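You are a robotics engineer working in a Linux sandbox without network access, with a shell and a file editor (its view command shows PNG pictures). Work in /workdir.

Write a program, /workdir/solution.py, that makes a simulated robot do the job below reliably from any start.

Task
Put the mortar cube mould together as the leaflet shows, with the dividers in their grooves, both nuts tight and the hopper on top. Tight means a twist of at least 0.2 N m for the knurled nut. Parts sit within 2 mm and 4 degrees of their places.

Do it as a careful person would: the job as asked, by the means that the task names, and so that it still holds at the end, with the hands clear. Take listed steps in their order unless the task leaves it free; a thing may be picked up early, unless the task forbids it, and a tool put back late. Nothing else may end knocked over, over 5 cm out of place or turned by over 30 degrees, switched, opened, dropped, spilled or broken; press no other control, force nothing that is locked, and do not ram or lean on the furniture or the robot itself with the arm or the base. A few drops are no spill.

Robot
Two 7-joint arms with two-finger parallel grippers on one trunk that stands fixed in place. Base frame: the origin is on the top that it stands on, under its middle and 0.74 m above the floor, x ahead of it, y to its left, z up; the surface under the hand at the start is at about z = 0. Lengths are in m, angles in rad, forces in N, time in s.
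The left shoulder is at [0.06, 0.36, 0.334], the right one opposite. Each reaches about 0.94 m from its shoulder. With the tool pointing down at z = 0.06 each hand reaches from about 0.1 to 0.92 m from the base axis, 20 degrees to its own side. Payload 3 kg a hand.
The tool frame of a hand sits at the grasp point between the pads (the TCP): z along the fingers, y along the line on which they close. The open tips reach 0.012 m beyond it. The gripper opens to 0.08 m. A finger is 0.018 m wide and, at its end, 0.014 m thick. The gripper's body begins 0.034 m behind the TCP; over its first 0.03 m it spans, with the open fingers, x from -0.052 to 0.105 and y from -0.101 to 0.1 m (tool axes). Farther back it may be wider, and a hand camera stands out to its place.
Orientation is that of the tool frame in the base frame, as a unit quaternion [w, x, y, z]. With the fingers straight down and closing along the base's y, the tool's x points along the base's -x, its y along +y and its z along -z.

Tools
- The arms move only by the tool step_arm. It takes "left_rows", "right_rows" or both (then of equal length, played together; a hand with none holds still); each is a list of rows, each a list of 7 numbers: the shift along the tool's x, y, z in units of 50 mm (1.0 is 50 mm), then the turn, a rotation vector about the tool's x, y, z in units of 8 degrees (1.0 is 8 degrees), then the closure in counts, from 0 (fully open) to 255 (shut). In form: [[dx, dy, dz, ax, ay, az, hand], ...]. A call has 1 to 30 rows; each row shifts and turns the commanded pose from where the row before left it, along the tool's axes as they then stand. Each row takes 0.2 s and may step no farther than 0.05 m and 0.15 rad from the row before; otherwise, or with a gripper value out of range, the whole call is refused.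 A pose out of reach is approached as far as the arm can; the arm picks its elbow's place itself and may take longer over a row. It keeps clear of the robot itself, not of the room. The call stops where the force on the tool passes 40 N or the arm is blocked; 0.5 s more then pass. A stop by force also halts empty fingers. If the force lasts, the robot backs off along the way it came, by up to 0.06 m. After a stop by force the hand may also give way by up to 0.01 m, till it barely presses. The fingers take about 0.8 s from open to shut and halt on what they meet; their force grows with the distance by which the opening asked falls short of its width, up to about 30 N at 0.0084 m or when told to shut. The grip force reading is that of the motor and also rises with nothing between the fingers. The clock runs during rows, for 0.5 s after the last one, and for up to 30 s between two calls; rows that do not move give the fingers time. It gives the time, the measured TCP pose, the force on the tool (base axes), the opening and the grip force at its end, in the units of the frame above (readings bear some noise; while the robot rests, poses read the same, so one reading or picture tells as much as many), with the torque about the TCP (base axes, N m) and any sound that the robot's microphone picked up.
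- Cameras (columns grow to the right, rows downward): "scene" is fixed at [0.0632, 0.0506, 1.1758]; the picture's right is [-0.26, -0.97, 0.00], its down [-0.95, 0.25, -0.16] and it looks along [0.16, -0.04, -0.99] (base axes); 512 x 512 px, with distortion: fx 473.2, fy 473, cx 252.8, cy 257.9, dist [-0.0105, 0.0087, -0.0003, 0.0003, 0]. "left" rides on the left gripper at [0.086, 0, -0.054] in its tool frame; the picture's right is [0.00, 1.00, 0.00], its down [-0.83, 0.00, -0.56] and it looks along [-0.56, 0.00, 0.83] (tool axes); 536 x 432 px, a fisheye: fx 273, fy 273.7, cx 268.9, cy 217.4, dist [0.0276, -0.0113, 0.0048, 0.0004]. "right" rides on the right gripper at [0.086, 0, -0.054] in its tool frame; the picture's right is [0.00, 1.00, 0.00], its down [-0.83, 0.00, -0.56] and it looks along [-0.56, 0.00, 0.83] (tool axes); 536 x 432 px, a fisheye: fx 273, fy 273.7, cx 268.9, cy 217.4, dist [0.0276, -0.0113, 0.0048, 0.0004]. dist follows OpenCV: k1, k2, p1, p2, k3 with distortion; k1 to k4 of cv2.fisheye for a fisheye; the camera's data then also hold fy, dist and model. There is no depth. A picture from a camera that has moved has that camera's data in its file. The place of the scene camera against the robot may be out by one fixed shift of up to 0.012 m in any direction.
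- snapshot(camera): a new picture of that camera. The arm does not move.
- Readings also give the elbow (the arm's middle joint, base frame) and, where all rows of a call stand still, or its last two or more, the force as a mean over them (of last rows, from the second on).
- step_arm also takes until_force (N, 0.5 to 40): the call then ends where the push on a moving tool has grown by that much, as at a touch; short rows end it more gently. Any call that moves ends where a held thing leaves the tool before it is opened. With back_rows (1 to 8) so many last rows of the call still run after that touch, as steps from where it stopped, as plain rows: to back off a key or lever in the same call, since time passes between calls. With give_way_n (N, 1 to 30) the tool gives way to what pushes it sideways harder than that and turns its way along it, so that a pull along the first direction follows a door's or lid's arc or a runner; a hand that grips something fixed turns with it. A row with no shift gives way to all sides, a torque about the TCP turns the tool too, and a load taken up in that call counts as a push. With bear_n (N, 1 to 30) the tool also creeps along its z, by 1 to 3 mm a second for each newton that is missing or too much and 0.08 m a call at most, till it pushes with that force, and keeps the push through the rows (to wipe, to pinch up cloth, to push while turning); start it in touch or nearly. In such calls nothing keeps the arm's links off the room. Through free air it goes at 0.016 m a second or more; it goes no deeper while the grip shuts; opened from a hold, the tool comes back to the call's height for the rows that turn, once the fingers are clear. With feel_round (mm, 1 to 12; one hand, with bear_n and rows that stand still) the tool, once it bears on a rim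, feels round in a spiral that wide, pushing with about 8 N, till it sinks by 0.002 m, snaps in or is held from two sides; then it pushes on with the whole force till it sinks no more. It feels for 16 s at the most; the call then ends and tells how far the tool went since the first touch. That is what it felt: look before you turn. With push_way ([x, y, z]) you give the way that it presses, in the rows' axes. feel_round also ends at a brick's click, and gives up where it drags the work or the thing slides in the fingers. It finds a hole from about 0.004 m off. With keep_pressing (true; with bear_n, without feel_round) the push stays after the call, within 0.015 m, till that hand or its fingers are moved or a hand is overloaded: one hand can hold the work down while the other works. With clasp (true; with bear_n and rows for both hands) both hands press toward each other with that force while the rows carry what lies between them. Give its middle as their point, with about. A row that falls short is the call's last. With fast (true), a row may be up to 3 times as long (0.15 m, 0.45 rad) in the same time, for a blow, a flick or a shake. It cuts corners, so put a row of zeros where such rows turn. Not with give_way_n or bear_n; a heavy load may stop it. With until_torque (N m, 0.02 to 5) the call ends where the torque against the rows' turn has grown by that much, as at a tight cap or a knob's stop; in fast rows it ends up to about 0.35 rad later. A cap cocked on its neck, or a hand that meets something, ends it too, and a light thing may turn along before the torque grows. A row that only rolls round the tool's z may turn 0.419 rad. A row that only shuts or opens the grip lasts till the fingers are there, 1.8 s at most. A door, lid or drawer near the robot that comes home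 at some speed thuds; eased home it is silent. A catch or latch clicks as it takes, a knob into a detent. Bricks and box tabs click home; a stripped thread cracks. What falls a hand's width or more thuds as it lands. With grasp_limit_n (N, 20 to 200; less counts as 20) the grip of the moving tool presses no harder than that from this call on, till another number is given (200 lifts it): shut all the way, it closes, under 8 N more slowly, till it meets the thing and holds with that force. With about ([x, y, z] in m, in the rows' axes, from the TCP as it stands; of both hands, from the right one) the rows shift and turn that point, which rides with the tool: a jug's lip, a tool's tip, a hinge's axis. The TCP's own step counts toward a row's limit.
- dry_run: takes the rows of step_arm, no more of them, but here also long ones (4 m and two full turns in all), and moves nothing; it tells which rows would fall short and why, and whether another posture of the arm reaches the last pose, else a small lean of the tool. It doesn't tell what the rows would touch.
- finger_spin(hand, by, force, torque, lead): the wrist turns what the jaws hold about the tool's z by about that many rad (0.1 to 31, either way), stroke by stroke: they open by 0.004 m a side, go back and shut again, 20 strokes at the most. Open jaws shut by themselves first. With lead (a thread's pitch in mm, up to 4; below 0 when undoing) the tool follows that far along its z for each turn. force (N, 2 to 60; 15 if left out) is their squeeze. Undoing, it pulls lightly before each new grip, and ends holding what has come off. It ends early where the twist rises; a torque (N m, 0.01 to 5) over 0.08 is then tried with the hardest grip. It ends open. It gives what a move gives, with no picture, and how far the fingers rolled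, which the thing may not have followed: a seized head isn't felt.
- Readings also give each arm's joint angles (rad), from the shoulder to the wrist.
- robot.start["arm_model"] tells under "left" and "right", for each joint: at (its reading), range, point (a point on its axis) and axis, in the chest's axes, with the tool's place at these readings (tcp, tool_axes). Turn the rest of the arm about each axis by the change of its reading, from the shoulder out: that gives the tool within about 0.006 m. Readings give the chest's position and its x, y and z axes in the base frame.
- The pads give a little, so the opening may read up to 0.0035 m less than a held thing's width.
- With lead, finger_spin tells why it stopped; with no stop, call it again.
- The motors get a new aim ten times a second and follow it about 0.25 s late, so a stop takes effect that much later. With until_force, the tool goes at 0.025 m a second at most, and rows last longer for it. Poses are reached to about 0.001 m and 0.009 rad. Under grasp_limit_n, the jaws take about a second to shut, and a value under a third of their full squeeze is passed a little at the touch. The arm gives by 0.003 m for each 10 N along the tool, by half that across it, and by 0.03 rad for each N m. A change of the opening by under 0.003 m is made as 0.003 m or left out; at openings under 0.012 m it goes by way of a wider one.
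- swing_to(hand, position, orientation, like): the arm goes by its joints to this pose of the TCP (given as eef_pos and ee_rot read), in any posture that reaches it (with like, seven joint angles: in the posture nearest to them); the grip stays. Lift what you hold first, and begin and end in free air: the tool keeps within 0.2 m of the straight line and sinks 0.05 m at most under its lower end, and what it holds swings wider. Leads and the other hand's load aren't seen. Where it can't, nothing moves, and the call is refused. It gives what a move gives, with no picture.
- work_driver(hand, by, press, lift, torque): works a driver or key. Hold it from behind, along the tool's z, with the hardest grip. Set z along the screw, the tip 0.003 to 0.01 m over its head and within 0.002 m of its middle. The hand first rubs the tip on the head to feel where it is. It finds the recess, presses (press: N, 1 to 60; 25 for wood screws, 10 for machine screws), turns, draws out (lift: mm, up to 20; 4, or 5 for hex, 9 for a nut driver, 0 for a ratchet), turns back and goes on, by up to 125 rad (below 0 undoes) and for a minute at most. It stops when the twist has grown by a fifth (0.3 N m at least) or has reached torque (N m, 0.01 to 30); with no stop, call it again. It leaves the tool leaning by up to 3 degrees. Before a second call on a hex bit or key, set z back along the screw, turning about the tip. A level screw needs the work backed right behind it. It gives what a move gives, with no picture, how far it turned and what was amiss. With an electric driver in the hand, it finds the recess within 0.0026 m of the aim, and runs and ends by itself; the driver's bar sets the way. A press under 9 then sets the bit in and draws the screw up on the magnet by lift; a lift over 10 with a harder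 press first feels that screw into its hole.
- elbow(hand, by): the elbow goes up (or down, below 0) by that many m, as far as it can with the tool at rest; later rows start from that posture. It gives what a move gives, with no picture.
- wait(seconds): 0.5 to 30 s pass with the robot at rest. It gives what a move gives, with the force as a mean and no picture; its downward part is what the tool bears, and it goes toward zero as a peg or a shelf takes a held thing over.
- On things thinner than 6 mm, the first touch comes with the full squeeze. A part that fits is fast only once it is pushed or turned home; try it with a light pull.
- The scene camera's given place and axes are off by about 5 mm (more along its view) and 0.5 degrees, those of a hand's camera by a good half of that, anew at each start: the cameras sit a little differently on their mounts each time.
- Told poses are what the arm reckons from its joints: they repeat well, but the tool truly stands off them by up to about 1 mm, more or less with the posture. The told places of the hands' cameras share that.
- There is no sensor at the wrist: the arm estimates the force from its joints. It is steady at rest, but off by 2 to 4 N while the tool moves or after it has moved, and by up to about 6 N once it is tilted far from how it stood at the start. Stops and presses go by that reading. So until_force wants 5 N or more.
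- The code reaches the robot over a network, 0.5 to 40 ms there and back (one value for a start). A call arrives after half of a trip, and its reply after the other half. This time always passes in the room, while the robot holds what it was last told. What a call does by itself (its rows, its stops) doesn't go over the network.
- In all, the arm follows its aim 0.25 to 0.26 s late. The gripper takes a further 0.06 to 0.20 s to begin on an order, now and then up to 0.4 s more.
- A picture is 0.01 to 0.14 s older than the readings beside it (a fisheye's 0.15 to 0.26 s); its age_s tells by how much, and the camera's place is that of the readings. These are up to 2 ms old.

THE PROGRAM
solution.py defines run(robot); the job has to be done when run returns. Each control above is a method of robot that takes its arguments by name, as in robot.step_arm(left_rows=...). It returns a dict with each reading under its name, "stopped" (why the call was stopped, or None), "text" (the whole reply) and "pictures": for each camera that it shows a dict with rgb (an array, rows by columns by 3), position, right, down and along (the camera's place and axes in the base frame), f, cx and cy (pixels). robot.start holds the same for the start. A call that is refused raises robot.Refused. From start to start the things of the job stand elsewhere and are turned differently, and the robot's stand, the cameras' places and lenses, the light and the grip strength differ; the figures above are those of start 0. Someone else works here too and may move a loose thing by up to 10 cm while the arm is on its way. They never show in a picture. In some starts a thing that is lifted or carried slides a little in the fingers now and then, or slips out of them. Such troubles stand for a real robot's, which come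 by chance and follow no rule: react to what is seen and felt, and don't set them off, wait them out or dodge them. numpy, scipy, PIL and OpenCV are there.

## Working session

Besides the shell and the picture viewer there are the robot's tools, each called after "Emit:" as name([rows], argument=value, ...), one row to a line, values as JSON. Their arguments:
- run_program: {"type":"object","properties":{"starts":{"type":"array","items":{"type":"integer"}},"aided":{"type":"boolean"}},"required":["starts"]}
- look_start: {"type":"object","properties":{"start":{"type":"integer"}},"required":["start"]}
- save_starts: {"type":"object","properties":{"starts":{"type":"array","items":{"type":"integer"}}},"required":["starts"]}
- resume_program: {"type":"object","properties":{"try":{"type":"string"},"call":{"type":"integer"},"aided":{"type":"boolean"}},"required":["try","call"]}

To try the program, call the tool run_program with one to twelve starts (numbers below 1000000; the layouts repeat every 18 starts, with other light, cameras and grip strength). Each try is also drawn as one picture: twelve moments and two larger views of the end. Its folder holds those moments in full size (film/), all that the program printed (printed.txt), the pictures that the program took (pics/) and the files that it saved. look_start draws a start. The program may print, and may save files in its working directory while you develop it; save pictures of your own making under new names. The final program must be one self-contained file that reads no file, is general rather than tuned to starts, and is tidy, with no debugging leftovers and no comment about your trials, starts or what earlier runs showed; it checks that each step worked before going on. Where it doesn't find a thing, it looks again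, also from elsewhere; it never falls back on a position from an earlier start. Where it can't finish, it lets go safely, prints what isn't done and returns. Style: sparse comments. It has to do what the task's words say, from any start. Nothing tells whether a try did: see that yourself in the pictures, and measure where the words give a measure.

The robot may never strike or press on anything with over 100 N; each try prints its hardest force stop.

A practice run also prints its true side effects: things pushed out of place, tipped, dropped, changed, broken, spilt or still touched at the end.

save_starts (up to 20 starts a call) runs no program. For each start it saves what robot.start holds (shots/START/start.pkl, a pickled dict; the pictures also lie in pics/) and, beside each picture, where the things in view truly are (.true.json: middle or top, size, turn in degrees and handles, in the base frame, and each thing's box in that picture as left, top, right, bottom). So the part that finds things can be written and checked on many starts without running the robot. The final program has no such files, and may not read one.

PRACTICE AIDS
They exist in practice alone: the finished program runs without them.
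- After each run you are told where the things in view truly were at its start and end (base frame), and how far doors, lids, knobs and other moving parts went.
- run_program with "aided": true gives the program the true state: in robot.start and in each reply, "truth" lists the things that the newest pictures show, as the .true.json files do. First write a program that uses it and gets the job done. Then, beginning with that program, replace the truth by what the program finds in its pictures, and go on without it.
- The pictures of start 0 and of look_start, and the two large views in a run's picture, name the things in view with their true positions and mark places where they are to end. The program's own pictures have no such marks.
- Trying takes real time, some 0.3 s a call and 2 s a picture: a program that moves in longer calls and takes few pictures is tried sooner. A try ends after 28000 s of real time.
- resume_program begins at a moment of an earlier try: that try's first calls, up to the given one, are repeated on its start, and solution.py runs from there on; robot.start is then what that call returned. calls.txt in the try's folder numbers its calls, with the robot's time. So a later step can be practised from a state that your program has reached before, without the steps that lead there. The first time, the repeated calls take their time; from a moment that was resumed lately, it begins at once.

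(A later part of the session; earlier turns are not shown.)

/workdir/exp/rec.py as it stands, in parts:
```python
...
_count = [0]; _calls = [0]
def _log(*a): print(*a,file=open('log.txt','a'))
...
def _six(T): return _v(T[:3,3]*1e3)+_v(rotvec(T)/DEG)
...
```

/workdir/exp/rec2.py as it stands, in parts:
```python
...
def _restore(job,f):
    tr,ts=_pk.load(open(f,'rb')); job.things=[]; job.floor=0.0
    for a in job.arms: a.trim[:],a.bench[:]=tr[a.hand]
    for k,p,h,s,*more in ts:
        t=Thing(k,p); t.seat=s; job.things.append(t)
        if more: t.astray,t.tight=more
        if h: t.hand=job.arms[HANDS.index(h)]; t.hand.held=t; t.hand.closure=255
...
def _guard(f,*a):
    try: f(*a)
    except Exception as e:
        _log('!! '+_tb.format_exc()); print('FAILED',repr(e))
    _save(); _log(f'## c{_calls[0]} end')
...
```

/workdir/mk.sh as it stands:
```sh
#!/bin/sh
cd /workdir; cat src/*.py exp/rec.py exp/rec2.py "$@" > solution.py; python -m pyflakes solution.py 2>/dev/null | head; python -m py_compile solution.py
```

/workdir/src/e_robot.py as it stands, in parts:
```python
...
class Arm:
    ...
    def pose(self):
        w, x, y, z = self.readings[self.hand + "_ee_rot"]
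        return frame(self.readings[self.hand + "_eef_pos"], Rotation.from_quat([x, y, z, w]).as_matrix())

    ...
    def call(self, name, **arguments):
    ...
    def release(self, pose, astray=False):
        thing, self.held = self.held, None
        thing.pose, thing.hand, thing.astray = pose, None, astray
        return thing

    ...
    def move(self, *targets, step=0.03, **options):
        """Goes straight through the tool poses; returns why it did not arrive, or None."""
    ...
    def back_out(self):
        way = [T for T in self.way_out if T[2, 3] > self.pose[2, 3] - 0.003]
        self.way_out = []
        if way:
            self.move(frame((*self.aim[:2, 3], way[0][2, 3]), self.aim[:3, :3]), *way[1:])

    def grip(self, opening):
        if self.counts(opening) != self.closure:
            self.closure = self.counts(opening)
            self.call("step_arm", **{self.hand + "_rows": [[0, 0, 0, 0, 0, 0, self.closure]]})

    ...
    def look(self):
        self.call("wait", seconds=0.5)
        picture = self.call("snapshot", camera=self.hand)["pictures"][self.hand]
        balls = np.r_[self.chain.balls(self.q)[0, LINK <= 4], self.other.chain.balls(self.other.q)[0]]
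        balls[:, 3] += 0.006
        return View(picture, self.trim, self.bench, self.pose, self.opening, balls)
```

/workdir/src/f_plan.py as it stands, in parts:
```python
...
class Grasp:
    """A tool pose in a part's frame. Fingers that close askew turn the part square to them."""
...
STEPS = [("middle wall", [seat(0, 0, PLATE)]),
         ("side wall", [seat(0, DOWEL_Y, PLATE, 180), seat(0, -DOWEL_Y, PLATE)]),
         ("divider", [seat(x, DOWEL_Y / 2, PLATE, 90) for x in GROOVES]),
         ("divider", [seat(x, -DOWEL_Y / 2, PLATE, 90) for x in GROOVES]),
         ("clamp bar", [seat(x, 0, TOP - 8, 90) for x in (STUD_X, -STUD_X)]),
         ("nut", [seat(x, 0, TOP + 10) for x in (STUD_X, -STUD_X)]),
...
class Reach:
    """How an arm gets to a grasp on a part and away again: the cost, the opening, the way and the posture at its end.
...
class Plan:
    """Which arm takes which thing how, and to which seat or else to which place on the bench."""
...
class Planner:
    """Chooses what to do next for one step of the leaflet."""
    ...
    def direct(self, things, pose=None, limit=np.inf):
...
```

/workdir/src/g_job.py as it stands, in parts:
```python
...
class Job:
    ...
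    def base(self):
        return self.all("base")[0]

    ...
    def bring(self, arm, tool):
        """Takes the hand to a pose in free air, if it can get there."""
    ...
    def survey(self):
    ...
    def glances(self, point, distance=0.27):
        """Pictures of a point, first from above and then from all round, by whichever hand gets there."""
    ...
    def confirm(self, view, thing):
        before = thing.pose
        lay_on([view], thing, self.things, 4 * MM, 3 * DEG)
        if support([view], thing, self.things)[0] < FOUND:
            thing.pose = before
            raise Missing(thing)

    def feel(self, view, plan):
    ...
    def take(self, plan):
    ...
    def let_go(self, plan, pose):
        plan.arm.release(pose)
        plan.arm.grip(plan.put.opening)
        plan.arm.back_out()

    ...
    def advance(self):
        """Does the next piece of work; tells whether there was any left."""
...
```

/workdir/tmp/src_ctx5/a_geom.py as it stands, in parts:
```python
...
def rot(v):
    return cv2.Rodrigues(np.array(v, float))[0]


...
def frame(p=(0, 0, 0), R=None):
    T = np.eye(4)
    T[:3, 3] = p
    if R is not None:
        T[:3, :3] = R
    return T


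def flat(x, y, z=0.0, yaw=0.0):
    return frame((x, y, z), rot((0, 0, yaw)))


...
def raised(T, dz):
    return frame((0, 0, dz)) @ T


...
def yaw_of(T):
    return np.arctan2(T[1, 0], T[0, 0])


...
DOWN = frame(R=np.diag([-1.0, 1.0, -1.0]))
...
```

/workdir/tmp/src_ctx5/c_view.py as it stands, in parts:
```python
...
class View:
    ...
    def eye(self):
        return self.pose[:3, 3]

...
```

```bash
cd /workdir; for s in 38 42; do awk '/## label/{f=1} f' runs/016_start$s/log.txt | grep -v "^snap\| wait \|^# sight\|^# part\|^  " | cut -c1-165 | awk '/TROUBLE/{n++} n>0' | head -19; echo; done; grep -B3 -A6 "c618 TROUBLE" runs/016_start47/log.txt | cut -c1-165
```

```text
## c60 TROUBLE Trouble('no free way for the middle wall')
## c60 plan middle wall right 1.9 from [32 155] grasp [0 0] pitch 0 skew 0 seat [0 0] cpu 1
## c60 TROUBLE Trouble('no free way for the middle wall')
## c60 plan middle wall right 2.0 from [32 155] grasp [24 0] pitch 10 skew 0 seat [0 0] cpu 1
## c60 TROUBLE Trouble('no free way for the middle wall')
## c60 plan middle wall right 2.0 from [32 155] grasp [0 0] pitch 0 skew 0 seat [0 0] cpu 1
## c60 TROUBLE Trouble('no free way for the middle wall')
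## c60 plan middle wall right 2.3 from [32 155] grasp [24 0] pitch -10 skew 0 seat [0 0] cpu 1
## c60 TROUBLE Trouble('no free way for the middle wall')
## c60 plan middle wall right 2.4 from [32 155] grasp [24 0] pitch -10 skew 0 seat [0 0] cpu 1
## c60 TROUBLE Trouble('no free way for the middle wall')
## c60 plan middle wall left 2.8 from [32 155] grasp [0 0] pitch 10 skew 0 seat [0 0] cpu 2
c61 121s swing_to l n=0  p=[364.2 -29.6 184.7] F=[-1.3 -0.7 0.1] Tz=-0.22 w=0.0801 J=[1.03 0.13 0.08 2.70 0.69 -0.40 -1.44] dq=0.07
c62 123s swing_to l n=0  p=[276.1 -104.0 207.6] F=[-1.1 -2.5 -0.9] Tz=-0.46 w=0.0801 J=[1.38 0.11 -0.38 2.71 -0.46 -0.44 -1.88] dq=0.07
c63 126s swing_to l n=0  p=[167.3 -19.3 167.0] F=[1.6 -1.2 0.9] Tz=-0.33 w=0.0801 J=[1.60 0.09 -0.73 2.70 -1.65 -0.47 -2.30] dq=0.18
c64 128s swing_to l n=0  p=[189.9 178.0 135.6] F=[-0.1 -1.3 0.2] Tz=-0.07 w=0.0801 J=[2.06 0.07 -1.29 2.70 -2.83 -0.53 -2.72] dq=0.07
c65 129s swing_to l n=0  p=[32.2 154.7 120.3] F=[-0.6 -0.1 0.5] Tz=-0.07 w=0.0801 J=[2.31 0.09 -0.89 2.75 -2.72 -0.50 -2.70] dq=0.01
c66 130s step_arm l n=1  p=[32.3 155.2 119.9] F=[0.3 0.2 0.4] Tz=0.05 w=0.0347
# confirm middle wall  [31.5 155.6 0.0][-0.0 0.0 -33.8] [0.87 861.28]

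## c126 TROUBLE Trouble('no free way for the side wall')
## c126 plan side wall right 2.5 from [7 187] grasp [24 0] pitch 0 skew 0 seat [0 -54] cpu 1
## c126 TROUBLE Trouble('no free way for the side wall')
## c126 plan side wall right 2.6 from [7 187] grasp [24 0] pitch 10 skew 0 seat [0 -54] cpu 2
## c126 TROUBLE Trouble('no free way for the side wall')
## c126 plan side wall right 2.7 from [7 187] grasp [24 0] pitch -10 skew 0 seat [0 -54] cpu 1
## c126 TROUBLE Trouble('no free way for the side wall')
## c126 plan side wall right 3.1 from [7 187] grasp [46 0] pitch 10 skew 0 seat [0 -54] cpu 2
## c126 TROUBLE Trouble('no free way for the side wall')
## c126 plan side wall right 3.1 from [7 187] grasp [46 0] pitch 0 skew 0 seat [0 -54] cpu 2
## c126 TROUBLE Trouble('no free way for the side wall')
## c126 plan side wall right 3.2 from [7 187] grasp [46 0] pitch 0 skew 0 seat [0 -54] cpu 2
## c126 TROUBLE Trouble('no free way for the side wall')
## c126 plan side wall right 3.2 from [7 187] grasp [46 0] pitch -10 skew 0 seat [0 -54] cpu 2
## c126 TROUBLE Trouble('no free way for the side wall')
## c126 plan side wall left 3.7 from [7 187] grasp [24 0] pitch -10 skew 0 seat [0 -54] cpu 2
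c127 201s swing_to l n=0  p=[358.8 5.4 132.5] F=[0.4 0.9 1.2] Tz=0.13 w=0.0352 J=[1.77 0.17 -0.95 2.66 -0.72 0.07 1.31] dq=0.04
c128 203s swing_to l n=0  p=[220.9 8.1 133.1] F=[2.4 0.6 3.5] Tz=-0.05 w=0.0352 J=[2.12 0.13 -1.25 2.70 -1.75 -0.22 0.74] dq=0.02
c129 205s swing_to l n=0  p=[156.9 169.3 135.4] F=[0.8 -1.8 1.5] Tz=-0.04 w=0.0352 J=[2.52 0.13 -1.61 2.73 -2.77 -0.53 0.16] dq=0.05

c616 848s step_arm l n=7  p=[217.7 195.1 100.2] F=[-0.5 -0.8 -1.1] Tz=-0.09 w=0.026 | stops so far: 1, the hardest at 46 N
c617 851s swing_to l n=0  p=[379.9 111.6 108.1] F=[-2.3 -0.8 -1.6] Tz=-0.02 w=0.026 J=[0.21 0.16 0.63 2.62 1.82 -0.04 -0.71] dq=0.06 | stops so far: 1, the hardest a
!! REFUSED swing_to the left arm refused: it found no way there; nothing moved
## c618 TROUBLE Blocked('the left arm refused: it found no way there; nothing moved')
## c618 plan nut left 0.0 from [-0 0] grasp [0 -0] pitch 0 skew 0 seat [-98 0] cpu 0
c619 853s swing_to l n=0  p=[424.7 20.6 126.7] F=[-1.2 0.0 -0.1] Tz=-0.12 w=0.026 J=[0.53 0.20 0.26 2.50 0.94 0.25 -0.06] dq=0.02 | stops so far: 1, the hardest at 4
c620 855s swing_to l n=0  p=[436.9 21.5 125.7] F=[-0.7 -0.7 -0.5] Tz=-0.03 w=0.026 J=[0.85 0.23 -0.12 2.38 0.06 0.53 0.59] dq=0.02 | stops so far: 1, the hardest at 
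c621 856s wait l n=0 seconds=0.5 p=[436.9 21.5 125.7] F=[-0.9 -0.5 -0.7] Tz=-0.03 w=0.026 | stops so far: 1, the hardest at 46 N
snap s153 left
# feel nut [0.3 -0.1 0.1][0.0 -0.0 0.0] 0.66
```

```bash
cd /workdir; for s in 38 42; do grep -m1 -B5 -A8 "REFUSED" runs/016_start$s/log.txt | cut -c1-165; echo; done
```

```text
c76 140s wait l n=0 seconds=0.5 p=[31.7 155.6 35.8] F=[-0.6 -1.5 0.6] Tz=0.0 w=0.014
snap s020 left
# feel middle wall [0.0 0.5 -0.1][0.1 -0.1 -0.0] 0.87
c78 142s step_arm l n=3  p=[31.3 155.7 120.7] F=[1.5 -0.7 -2.0] Tz=0.14 w=0.014
c79 145s swing_to l n=0  p=[193.9 146.9 129.5] F=[-0.5 -1.6 -2.6] Tz=0.0 w=0.014 J=[1.79 -0.06 -1.15 2.78 -2.59 -0.35 -2.43] dq=0.08
!! REFUSED swing_to the left arm refused: it found no way there; nothing moved
## c80 TROUBLE Blocked('the left arm refused: it found no way there; nothing moved')
## c80 plan middle wall left 0.1 from [-6 0] grasp [-0 -1] pitch 10 skew 0 seat [0 0] cpu 0
!! REFUSED swing_to the left arm refused: it found no way there; nothing moved
## c81 TROUBLE Blocked('the left arm refused: it found no way there; nothing moved')
## c81 plan middle wall left 4.0 from [-6 0] grasp [-0 -1] pitch 10 skew 0 seat [0 0] cpu 0
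!! REFUSED swing_to the left arm refused: it found no way there; nothing moved
!! Traceback (most recent call last):
  File "solution.py", line 2053, in _guard

c139 215s step_arm l n=1  p=[23.0 169.1 33.4] F=[3.1 1.3 10.4] Tz=0.11 w=0.0141
c140 216s wait l n=0 seconds=0.5 p=[23.0 169.2 33.4] F=[0.3 0.2 2.3] Tz=0.01 w=0.0141
snap s036 left
# feel side wall [0.2 -0.4 -0.5][-0.2 -0.1 0.1] 0.89
c142 218s step_arm l n=3  p=[22.8 168.5 118.4] F=[0.7 0.6 -2.2] Tz=0.03 w=0.0141
!! REFUSED swing_to the left arm refused: it found no way there; nothing moved
!! Traceback (most recent call last):
  File "solution.py", line 2053, in _guard
    try: f(*a)
         ~^^^^
  File "solution.py", line 1968, in run
    job.assemble()
    ~~~~~~~~~~~~^^
  File "solution.py", line 1952, in assemble
```

```bash
cd /workdir; cat > exp/e9.py <<'E'

import os
def run(robot):
    n=int(os.getcwd().split('start')[-1]); rng=np.random.default_rng(n)
    job=Job(robot); _restore(job,f'/workdir/runs/016_start{n}/survey.pkl')
    def drop(kind,over):
        job.things=[t for t in job.things if not t.lost]
        pl=Planner(job,kind,dict(STEPS)[kind]); plan=pl.direct(pl.loose,limit=3)
        if not plan: return
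        a,t=plan.arm,plan.thing
        if kind=='side wall' and n in (36,45,48,49,53,37):
            for off,yaw in itertools.product((98,-98) if n%2 else (84,-84),(0,180)):
                g=Grasp(0,14,np.eye(4),off,0,20,yaw,0); r=Reach(pl.rooms[a,t],kind,t.pose,g)
                if r.cost<2 and len(r.way)==1:
                    p2=Plan(0,a,t,g,r,r,place=t.pose); job.take(p2); _log('## offset',off,_six(a.pose@t.pose)); a.call('wait',seconds=3); feel(a.look(),t,job.things); _log('## after',_six(a.pose@t.pose))
                    a.move(raised(r.tool,-.002),step=.01,until_force=12); a.way_out=[raised(r.tool,.085)]; job.let_go(p2,p2.place); job.confirm(a.look(),t); break
        job.take(plan)
        for _ in range(20):
            c=job.base.xy+rng.uniform(-1,1,2)*(.07 if over else .22); c[0]=np.clip(c[0],.25,.5)
            T=flat(*c,rng.uniform(.14,.2),yaw_of(a.pose)+rng.uniform(-1,1))@DOWN@frame(R=rot((*rng.uniform(-.25,.25,2),0)))
            if job.bring(a,T): break
        v=rng.uniform(-.3,.3,2).round(2).tolist(); a.release(a.pose@t.pose); t.lost=True; a.closure=100
        a.call('step_arm',**{a.hand+'_rows':[[*v,0,0,0,0,c] for c in (255,100,100,100)]}); a.aim=a.pose; a.grip(0)
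        k=_count[0]; list(itertools.islice(job.glances(np.r_[t.xy,0.02]),5)); _log('## drop',kind,job.things.index(t),k,_count[0])
    def test():
        for a in job.arms: a.move(raised(a.aim,max(0,.3-a.aim[2,3])))
        built=n in (37,40,43,46,47)
        if built:
            while sum(t.seat is not None for t in job.things)<4: job.advance()
        for kind in (['divider']*3+['clamp bar','nut','divider','hopper'] if built else ['side wall','middle wall','side wall','divider','divider','clamp bar','nut']):
            try: drop(kind,rng.random()<(.7 if built else .4))
            except Trouble as e:
                _log('## trouble',e)
                for a in job.arms:
                    if a.held: t=a.release(a.pose@a.held.pose); t.lost=True; a.grip(.04)
                    a.back_out()
    _guard(test)
E
./mk.sh exp/e9.py
```

```text
(no output)
```

Emit:
run_program(starts=[36,43,45,46,47,48,49,53], aided=true)

```text
start 36: the program ran to its end; ended at 319 s after 219 calls; force stops 0; side effects: gang side0 was dropped, not set down; gang divider02 was dropped, not set down; gang nut1 was dropped, not set down; gang mid was dropped, not set down; picture: runs/020_start36/film.png
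truly, at the start (base frame, m): mould base middle [0.359, 0.008, 0.038], turned -97.0 degrees; mould middle wall middle [0.254, 0.052, 0.02], turned -98.0 degrees; mould side wall middle [0.205, 0.033, 0.02], turned -106.0 degrees; mould side wall middle [0.127, -0.229, 0.02], turned -12.0 degrees; mould divider middle [0.486, 0.323, 0.026], turned -97.0 degrees; mould divider middle [0.481, 0.285, 0.026], turned -97.0 degrees; mould divider middle [0.476, 0.247, 0.026], turned -97.0 degrees; mould divider middle [0.471, 0.21, 0.026], turned -97.0 degrees; clamp bar middle [0.471, -0.073, 0.009], turned 165.0 degrees; mould divider middle [0.304, -0.192, 0.026], turned -97.0 degrees; mould divider middle [0.299, -0.23, 0.026], turned -97.0 degrees; mould divider middle [0.294, -0.268, 0.026], turned -97.0 degrees; mould divider middle [0.289, -0.305, 0.026], turned -97.0 degrees; clamp bar middle [0.252, 0.358, 0.009], turned 22.0 degrees; filling hopper middle [0.457, -0.311, 0.02], turned -118.0 degrees; knurled nut middle [0.568, 0.339, 0.009], turned -61.0 degrees
truly, at the end (base frame, m): mould base middle [0.359, 0.008, 0.038], turned -97.0 degrees; mould middle wall middle [0.297, -0.025, 0.039], turned 144.0 degrees; mould side wall middle [0.362, 0.018, 0.035], turned 96.0 degrees; mould side wall middle [0.127, -0.229, 0.02], turned -12.0 degrees; mould divider middle [0.486, 0.323, 0.026], turned -97.0 degrees; mould divider middle [0.481, 0.285, 0.026], turned -97.0 degrees; mould divider middle [0.19, -0.036, 0.004], turned 58.0 degrees; mould divider middle [0.489, 0.077, 0.02], turned 79.0 degrees; clamp bar middle [0.471, -0.073, 0.009], turned 165.0 degrees; mould divider middle [0.304, -0.192, 0.026], turned -97.0 degrees; mould divider middle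 [0.299, -0.23, 0.026], turned -97.0 degrees; mould divider middle [0.294, -0.268, 0.026], turned -97.0 degrees; mould divider middle [0.289, -0.305, 0.026], turned -97.0 degrees; clamp bar middle [0.252, 0.358, 0.009], turned 22.0 degrees; filling hopper middle [0.457, -0.311, 0.02], turned -118.0 degrees; knurled nut middle [0.568, 0.339, 0.009], turned -61.0 degrees

start 43: the program ran to its end; ended at 89 s after 73 calls; force stops 0; side effects: none; picture: runs/020_start43/film.png
truly, at the start (base frame, m): mould base middle [0.375, -0.057, 0.038], turned 114.0 degrees; mould middle wall middle [0.193, 0.007, 0.02], turned -77.0 degrees; mould side wall middle [0.23, -0.266, 0.02], turned -80.0 degrees; mould divider middle [0.273, 0.23, 0.026], turned -90.0 degrees; mould divider middle [0.273, 0.192, 0.026], turned -90.0 degrees; mould divider middle [0.273, 0.154, 0.026], turned -90.0 degrees; mould divider middle [0.273, 0.116, 0.026], turned -90.0 degrees; clamp bar middle [0.442, 0.194, 0.009], turned 0.0 degrees; mould divider middle [0.387, -0.277, 0.026], turned -80.0 degrees; mould divider middle [0.394, -0.315, 0.026], turned -80.0 degrees; mould divider middle [0.401, -0.352, 0.026], turned -80.0 degrees; mould divider middle [0.408, -0.389, 0.026], turned -80.0 degrees; clamp bar middle [0.352, 0.285, 0.009], turned -150.0 degrees; filling hopper middle [0.543, -0.308, 0.02], turned -62.0 degrees; knurled nut middle [0.243, 0.348, 0.009], turned 175.0 degrees; leaflet middle [0.653, 0.054, 0.133], turned -84.0 degrees
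truly, at the end (base frame, m): mould base middle [0.375, -0.057, 0.038], turned 114.0 degrees; mould middle wall middle [0.374, -0.058, 0.035], turned -65.0 degrees; mould side wall middle [0.424, -0.035, 0.035], turned 115.0 degrees; mould side wall middle [0.23, -0.266, 0.02], turned -80.0 degrees; mould divider middle [0.273, 0.23, 0.026], turned -90.0 degrees; mould divider middle [0.273, 0.192, 0.026], turned -90.0 degrees; mould divider middle [0.273, 0.154, 0.026], turned -90.0 degrees; mould divider middle [0.273, 0.116, 0.026], turned -90.0 degrees; clamp bar middle [0.442, 0.194, 0.009], turned 0.0 degrees; mould divider middle [0.387, -0.277, 0.026], turned -80.0 degrees; mould divider middle [0.394, -0.315, 0.026], turned -80.0 degrees; mould divider middle [0.401, -0.352, 0.026], turned -80.0 degrees; mould divider middle [0.408, -0.389, 0.026], turned -80.0 degrees; clamp bar middle [0.352, 0.285, 0.009], turned -150.0 degrees; filling hopper middle [0.543, -0.308, 0.02], turned -62.0 degrees; divider holder middle [0.398, -0.333, 0.009], turned -80.0 degrees
FAILED Missing('the side wall is not where it was')

start 45: the program ran to its end; ended at 351 s after 261 calls; force stops 0; side effects: gang side1 was dropped, not set down; gang mid was dropped, not set down; gang side0 was dropped, not set down; gang divider03 was dropped, not set down; gang nut0 was dropped, not set down; picture: runs/020_start45/film.png
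truly, at the start (base frame, m): mould base middle [0.371, -0.099, 0.038], turned -1.0 degrees; mould middle wall middle [0.175, -0.107, 0.02], turned -85.0 degrees; mould side wall middle [0.16, 0.174, 0.02], turned -91.0 degrees; mould side wall middle [0.109, -0.112, 0.02], turned 100.0 degrees; mould divider middle [0.328, 0.164, 0.026], turned -65.0 degrees; mould divider middle [0.344, 0.129, 0.026], turned -65.0 degrees; mould divider middle [0.361, 0.095, 0.026], turned -65.0 degrees; mould divider middle [0.377, 0.061, 0.026], turned -65.0 degrees; clamp bar middle [0.575, 0.248, 0.009], turned -171.0 degrees; mould divider middle [0.299, -0.284, 0.026], turned -101.0 degrees; mould divider middle [0.292, -0.322, 0.026], turned -101.0 degrees; mould divider middle [0.285, -0.359, 0.026], turned -101.0 degrees; mould divider middle [0.278, -0.396, 0.026], turned -101.0 degrees; clamp bar middle [0.471, 0.064, 0.009], turned -14.0 degrees; filling hopper middle [0.419, -0.34, 0.02], turned -92.0 degrees; knurled nut middle [0.319, 0.309, 0.009], turned -158.0 degrees
truly, at the end (base frame, m): mould base middle [0.371, -0.099, 0.038], turned -1.0 degrees; mould middle wall middle [0.437, 0.022, 0.022], turned 95.0 degrees; mould side wall middle [0.313, 0.003, 0.019], turned 110.0 degrees; mould side wall middle [0.365, -0.185, 0.024], turned -126.0 degrees; mould divider middle [0.328, 0.164, 0.026], turned -65.0 degrees; mould divider middle [0.342, 0.129, 0.026], turned -65.0 degrees; mould divider middle [0.352, 0.092, 0.026], turned -65.0 degrees; mould divider middle [0.387, 0.125, 0.018], turned 25.0 degrees; clamp bar middle [0.284, -0.138, 0.025], turned -148.0 degrees; mould divider middle [0.299, -0.286, 0.026], turned -101.0 degrees; mould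 divider middle [0.292, -0.322, 0.026], turned -101.0 degrees; mould divider middle [0.285, -0.359, 0.026], turned -101.0 degrees; mould divider middle [0.278, -0.397, 0.026], turned -101.0 degrees; clamp bar middle [0.472, 0.064, 0.009], turned -13.0 degrees; filling hopper middle [0.419, -0.34, 0.02], turned -92.0 degrees; knurled nut middle [0.281, -0.248, 0.015], turned 35.0 degrees

start 46: the program ran to its end; ended at 513 s after 376 calls; force stops 0; side effects: gang divider12 was dropped, not set down; gang nut1 was dropped, not set down; gang divider13 was dropped, not set down; gang divider11 was dropped, not set down; picture: runs/020_start46/film.png
truly, at the start (base frame, m): mould base middle [0.427, 0.004, 0.038], turned -94.0 degrees; mould middle wall middle [0.157, -0.08, 0.02], turned 90.0 degrees; mould side wall middle [0.234, 0.243, 0.02], turned -84.0 degrees; mould side wall middle [0.259, -0.129, 0.02], turned -89.0 degrees; mould divider middle [0.315, 0.284, 0.026], turned -74.0 degrees; mould divider middle [0.325, 0.247, 0.026], turned -74.0 degrees; mould divider middle [0.335, 0.211, 0.026], turned -74.0 degrees; mould divider middle [0.346, 0.174, 0.026], turned -74.0 degrees; clamp bar middle [0.352, 0.393, 0.009], turned -99.0 degrees; mould divider middle [0.326, -0.175, 0.026], turned -85.0 degrees; mould divider middle [0.33, -0.213, 0.026], turned -85.0 degrees; mould divider middle [0.333, -0.251, 0.026], turned -85.0 degrees; mould divider middle [0.336, -0.289, 0.026], turned -85.0 degrees; clamp bar middle [-0.002, 0.22, 0.009], turned -89.0 degrees; filling hopper middle [0.484, -0.265, 0.02], turned -88.0 degrees; knurled nut middle [0.143, 0.193, 0.009], turned 13.0 degrees
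truly, at the end (base frame, m): mould base middle [0.427, 0.004, 0.038], turned -94.0 degrees; mould middle wall middle [0.427, 0.004, 0.035], turned 86.0 degrees; mould side wall middle [0.481, 0.001, 0.035], turned 86.0 degrees; mould side wall middle [0.373, 0.008, 0.035], turned -94.0 degrees; mould divider middle [0.315, 0.284, 0.026], turned -74.0 degrees; mould divider middle [0.263, 0.073, 0.02], turned 55.0 degrees; mould divider middle [0.335, 0.211, 0.026], turned -74.0 degrees; mould divider middle [0.346, 0.174, 0.026], turned -74.0 degrees; clamp bar middle [0.411, 0.077, 0.056], turned 55.0 degrees; mould divider middle [0.456, 0.026, 0.035], turned -94.0 degrees; mould divider middle [0.385, -0.038, 0.035], turned -11.0 degrees; mould divider middle [0.541, -0.003, 0.004], turned -136.0 degrees; mould divider middle [0.215, -0.162, 0.004], turned -62.0 degrees; clamp bar middle [-0.002, 0.22, 0.009], turned -89.0 degrees; filling hopper middle [0.522, -0.033, 0.052], turned 93.0 degrees; knurled nut middle [0.143, 0.193, 0.009], turned 13.0 degrees

start 47: the program ran to its end; ended at 125 s after 108 calls; force stops 0; side effects: none; picture: runs/020_start47/film.png
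truly, at the start (base frame, m): mould base middle [0.427, -0.075, 0.038], turned -97.0 degrees; mould middle wall middle [0.136, -0.073, 0.02], turned 178.0 degrees; mould side wall middle [0.145, 0.106, 0.02], turned -15.0 degrees; mould side wall middle [0.51, -0.445, 0.02], turned -178.0 degrees; mould divider middle [0.294, 0.199, 0.026], turned -86.0 degrees; mould divider middle [0.297, 0.161, 0.026], turned -86.0 degrees; mould divider middle [0.3, 0.123, 0.026], turned -86.0 degrees; mould divider middle [0.302, 0.085, 0.026], turned -86.0 degrees; clamp bar middle [0.449, 0.321, 0.009], turned 169.0 degrees; mould divider middle [0.28, -0.285, 0.026], turned -81.0 degrees; mould divider middle [0.286, -0.323, 0.026], turned -81.0 degrees; mould divider middle [0.292, -0.36, 0.026], turned -81.0 degrees; mould divider middle [0.298, -0.398, 0.026], turned -81.0 degrees; clamp bar middle [0.431, 0.216, 0.009], turned -77.0 degrees; filling hopper middle [0.444, -0.328, 0.02], turned -86.0 degrees; knurled nut middle [0.173, 0.241, 0.009], turned -129.0 degrees
truly, at the end (base frame, m): mould base middle [0.427, -0.075, 0.038], turned -97.0 degrees; mould middle wall middle [0.428, -0.075, 0.035], turned -98.0 degrees; mould side wall middle [0.374, -0.068, 0.035], turned -97.0 degrees; mould side wall middle [0.481, -0.083, 0.035], turned 83.0 degrees; mould divider middle [0.295, 0.199, 0.026], turned -86.0 degrees; mould divider middle [0.297, 0.161, 0.026], turned -86.0 degrees; mould divider middle [0.299, 0.123, 0.026], turned -86.0 degrees; mould divider middle [0.302, 0.085, 0.026], turned -86.0 degrees; clamp bar middle [0.449, 0.321, 0.009], turned 169.0 degrees; mould divider middle [0.28, -0.285, 0.026], turned -81.0 degrees; mould divider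 middle [0.286, -0.323, 0.026], turned -81.0 degrees; mould divider middle [0.292, -0.36, 0.026], turned -81.0 degrees; mould divider middle [0.298, -0.398, 0.026], turned -81.0 degrees; clamp bar middle [0.431, 0.216, 0.009], turned -77.0 degrees; filling hopper middle [0.444, -0.328, 0.02], turned -86.0 degrees; knurled nut middle [0.173, 0.241, 0.009], turned -129.0 degrees
FAILED Missing('the divider slipped out of the fingers')

start 48: the program ran to its end; ended at 443 s after 299 calls; force stops 0; side effects: gang divider10 was dropped, not set down; gang side0 was dropped, not set down; gang bar1 was dropped, not set down; gang divider11 was dropped, not set down; picture: runs/020_start48/film.png
truly, at the start (base frame, m): mould base middle [0.391, 0.224, 0.038], turned -86.0 degrees; mould middle wall middle [0.25, 0.217, 0.02], turned 89.0 degrees; mould side wall middle [0.171, 0.563, 0.02], turned 134.0 degrees; mould side wall middle [0.221, -0.16, 0.02], turned 98.0 degrees; mould divider middle [0.37, 0.508, 0.026], turned -97.0 degrees; mould divider middle [0.365, 0.47, 0.026], turned -97.0 degrees; mould divider middle [0.36, 0.433, 0.026], turned -97.0 degrees; mould divider middle [0.355, 0.395, 0.026], turned -97.0 degrees; clamp bar middle [0.129, 0.222, 0.009], turned -86.0 degrees; mould divider middle [0.313, 0.023, 0.026], turned -86.0 degrees; mould divider middle [0.316, -0.015, 0.026], turned -86.0 degrees; mould divider middle [0.319, -0.053, 0.026], turned -86.0 degrees; mould divider middle [0.322, -0.091, 0.026], turned -86.0 degrees; clamp bar middle [0.523, 0.518, 0.009], turned -143.0 degrees; filling hopper middle [0.508, -0.116, 0.02], turned -170.0 degrees; knurled nut middle [0.448, 0.418, 0.009], turned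 -78.0 degrees
truly, at the end (base frame, m):

start 49: the program ran to its end; ended at 435 s after 312 calls; force stops 0; side effects: gang side1 was dropped, not set down; gang side0 was dropped, not set down; gang divider01 was dropped, not set down; gang nut1 was dropped, not set down; gang bar0 was dropped, not set down; picture: runs/020_start49/film.png
truly, at the start (base frame, m): mould base middle [0.44, -0.185, 0.038], turned -178.0 degrees; mould middle wall middle [0.23, -0.25, 0.02], turned -99.0 degrees; mould side wall middle [0.14, 0.109, 0.02], turned -23.0 degrees; mould side wall middle [0.238, -0.498, 0.02], turned 102.0 degrees; mould divider middle [0.397, 0.17, 0.026], turned -97.0 degrees; mould divider middle [0.392, 0.132, 0.026], turned -97.0 degrees; mould divider middle [0.387, 0.095, 0.026], turned -97.0 degrees; mould divider middle [0.382, 0.057, 0.026], turned -97.0 degrees; clamp bar middle [0.574, 0.204, 0.009], turned -76.0 degrees; mould divider middle [0.369, -0.341, 0.026], turned -85.0 degrees; mould divider middle [0.373, -0.379, 0.026], turned -85.0 degrees; mould divider middle [0.376, -0.417, 0.026], turned -85.0 degrees; mould divider middle [0.38, -0.455, 0.026], turned -85.0 degrees; clamp bar middle [0.61, 0.155, 0.009], turned 96.0 degrees; filling hopper middle [0.503, -0.363, 0.02], turned -88.0 degrees; knurled nut middle [0.281, 0.098, 0.009], turned -130.0 degrees
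truly, at the end (base frame, m): mould base middle [0.44, -0.185, 0.038], turned -178.0 degrees; mould middle wall middle [0.517, -0.125, 0.044], turned 98.0 degrees; mould side wall middle [0.42, -0.155, 0.029], turned 170.0 degrees; mould side wall middle [0.198, -0.004, 0.007], turned -127.0 degrees; mould divider middle [0.515, -0.276, 0.011], turned 92.0 degrees; mould divider middle [0.413, -0.004, 0.004], turned 99.0 degrees; mould divider middle [0.387, 0.095, 0.026], turned -97.0 degrees; mould divider middle [0.382, 0.057, 0.026], turned -97.0 degrees; clamp bar middle [0.466, 0.001, 0.009], turned 180.0 degrees; mould divider middle [0.369, -0.341, 0.026], turned -85.0 degrees; mould divider middle [0.373, -0.379, 0.026], turned -85.0 degrees; mould divider middle [0.376, -0.417, 0.026], turned -85.0 degrees; mould divider middle [0.38, -0.455, 0.026], turned -85.0 degrees; clamp bar middle [0.61, 0.155, 0.009], turned 96.0 degrees; filling hopper middle [0.503, -0.368, 0.02], turned -88.0 degrees; knurled nut middle [0.281, 0.098, 0.009], turned -130.0 degrees

start 53: the program ran to its end; ended at 394 s after 278 calls; force stops 0; side effects: gang side1 was dropped, not set down; gang bar1 was dropped, not set down; gang divider03 was dropped, not set down; gang mid was dropped, not set down; picture: runs/020_start53/film.png
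truly, at the start (base frame, m): mould base middle [0.409, -0.161, 0.038], turned -79.0 degrees; mould middle wall middle [0.143, -0.061, 0.02], turned -50.0 degrees; mould side wall middle [0.181, 0.191, 0.02], turned -161.0 degrees; mould side wall middle [0.311, -0.486, 0.02], turned -47.0 degrees; mould divider middle [0.35, 0.138, 0.026], turned -92.0 degrees; mould divider middle [0.349, 0.1, 0.026], turned -92.0 degrees; mould divider middle [0.348, 0.062, 0.026], turned -92.0 degrees; mould divider middle [0.347, 0.024, 0.026], turned -92.0 degrees; clamp bar middle [0.227, -0.272, 0.009], turned 89.0 degrees; mould divider middle [0.41, -0.362, 0.026], turned -77.0 degrees; mould divider middle [0.418, -0.399, 0.026], turned -77.0 degrees; mould divider middle [0.426, -0.436, 0.026], turned -77.0 degrees; mould divider middle [0.435, -0.473, 0.026], turned -77.0 degrees; clamp bar middle [0.538, 0.134, 0.009], turned -97.0 degrees; filling hopper middle [0.542, -0.414, 0.02], turned 102.0 degrees; knurled nut middle [0.217, -0.198, 0.009], turned 34.0 degrees
truly, at the end (base frame, m): mould base middle [0.409, -0.161, 0.038], turned -79.0 degrees; mould middle wall middle [0.299, -0.224, 0.036], turned 149.0 degrees; mould side wall middle [0.495, -0.196, 0.038], turned -52.0 degrees; mould side wall middle [0.416, -0.204, 0.022], turned 75.0 degrees; mould divider middle [0.35, 0.138, 0.026], turned -92.0 degrees; mould divider middle [0.349, 0.1, 0.026], turned -92.0 degrees; mould divider middle [0.537, -0.176, 0.013], turned 73.0 degrees; mould divider middle [0.449, -0.203, 0.028], turned -15.0 degrees; clamp bar middle [0.227, -0.272, 0.009], turned 89.0 degrees; mould divider middle [0.41, -0.362, 0.026], turned -77.0 degrees; mould divider middle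 [0.418, -0.399, 0.026], turned -77.0 degrees; mould divider middle [0.426, -0.436, 0.026], turned -77.0 degrees; mould divider middle [0.435, -0.473, 0.026], turned -77.0 degrees; clamp bar middle [0.414, -0.02, 0.01], turned -78.0 degrees; filling hopper middle [0.542, -0.414, 0.02], turned 102.0 degrees; knurled nut middle [0.216, -0.199, 0.009], turned 34.0 degrees
```

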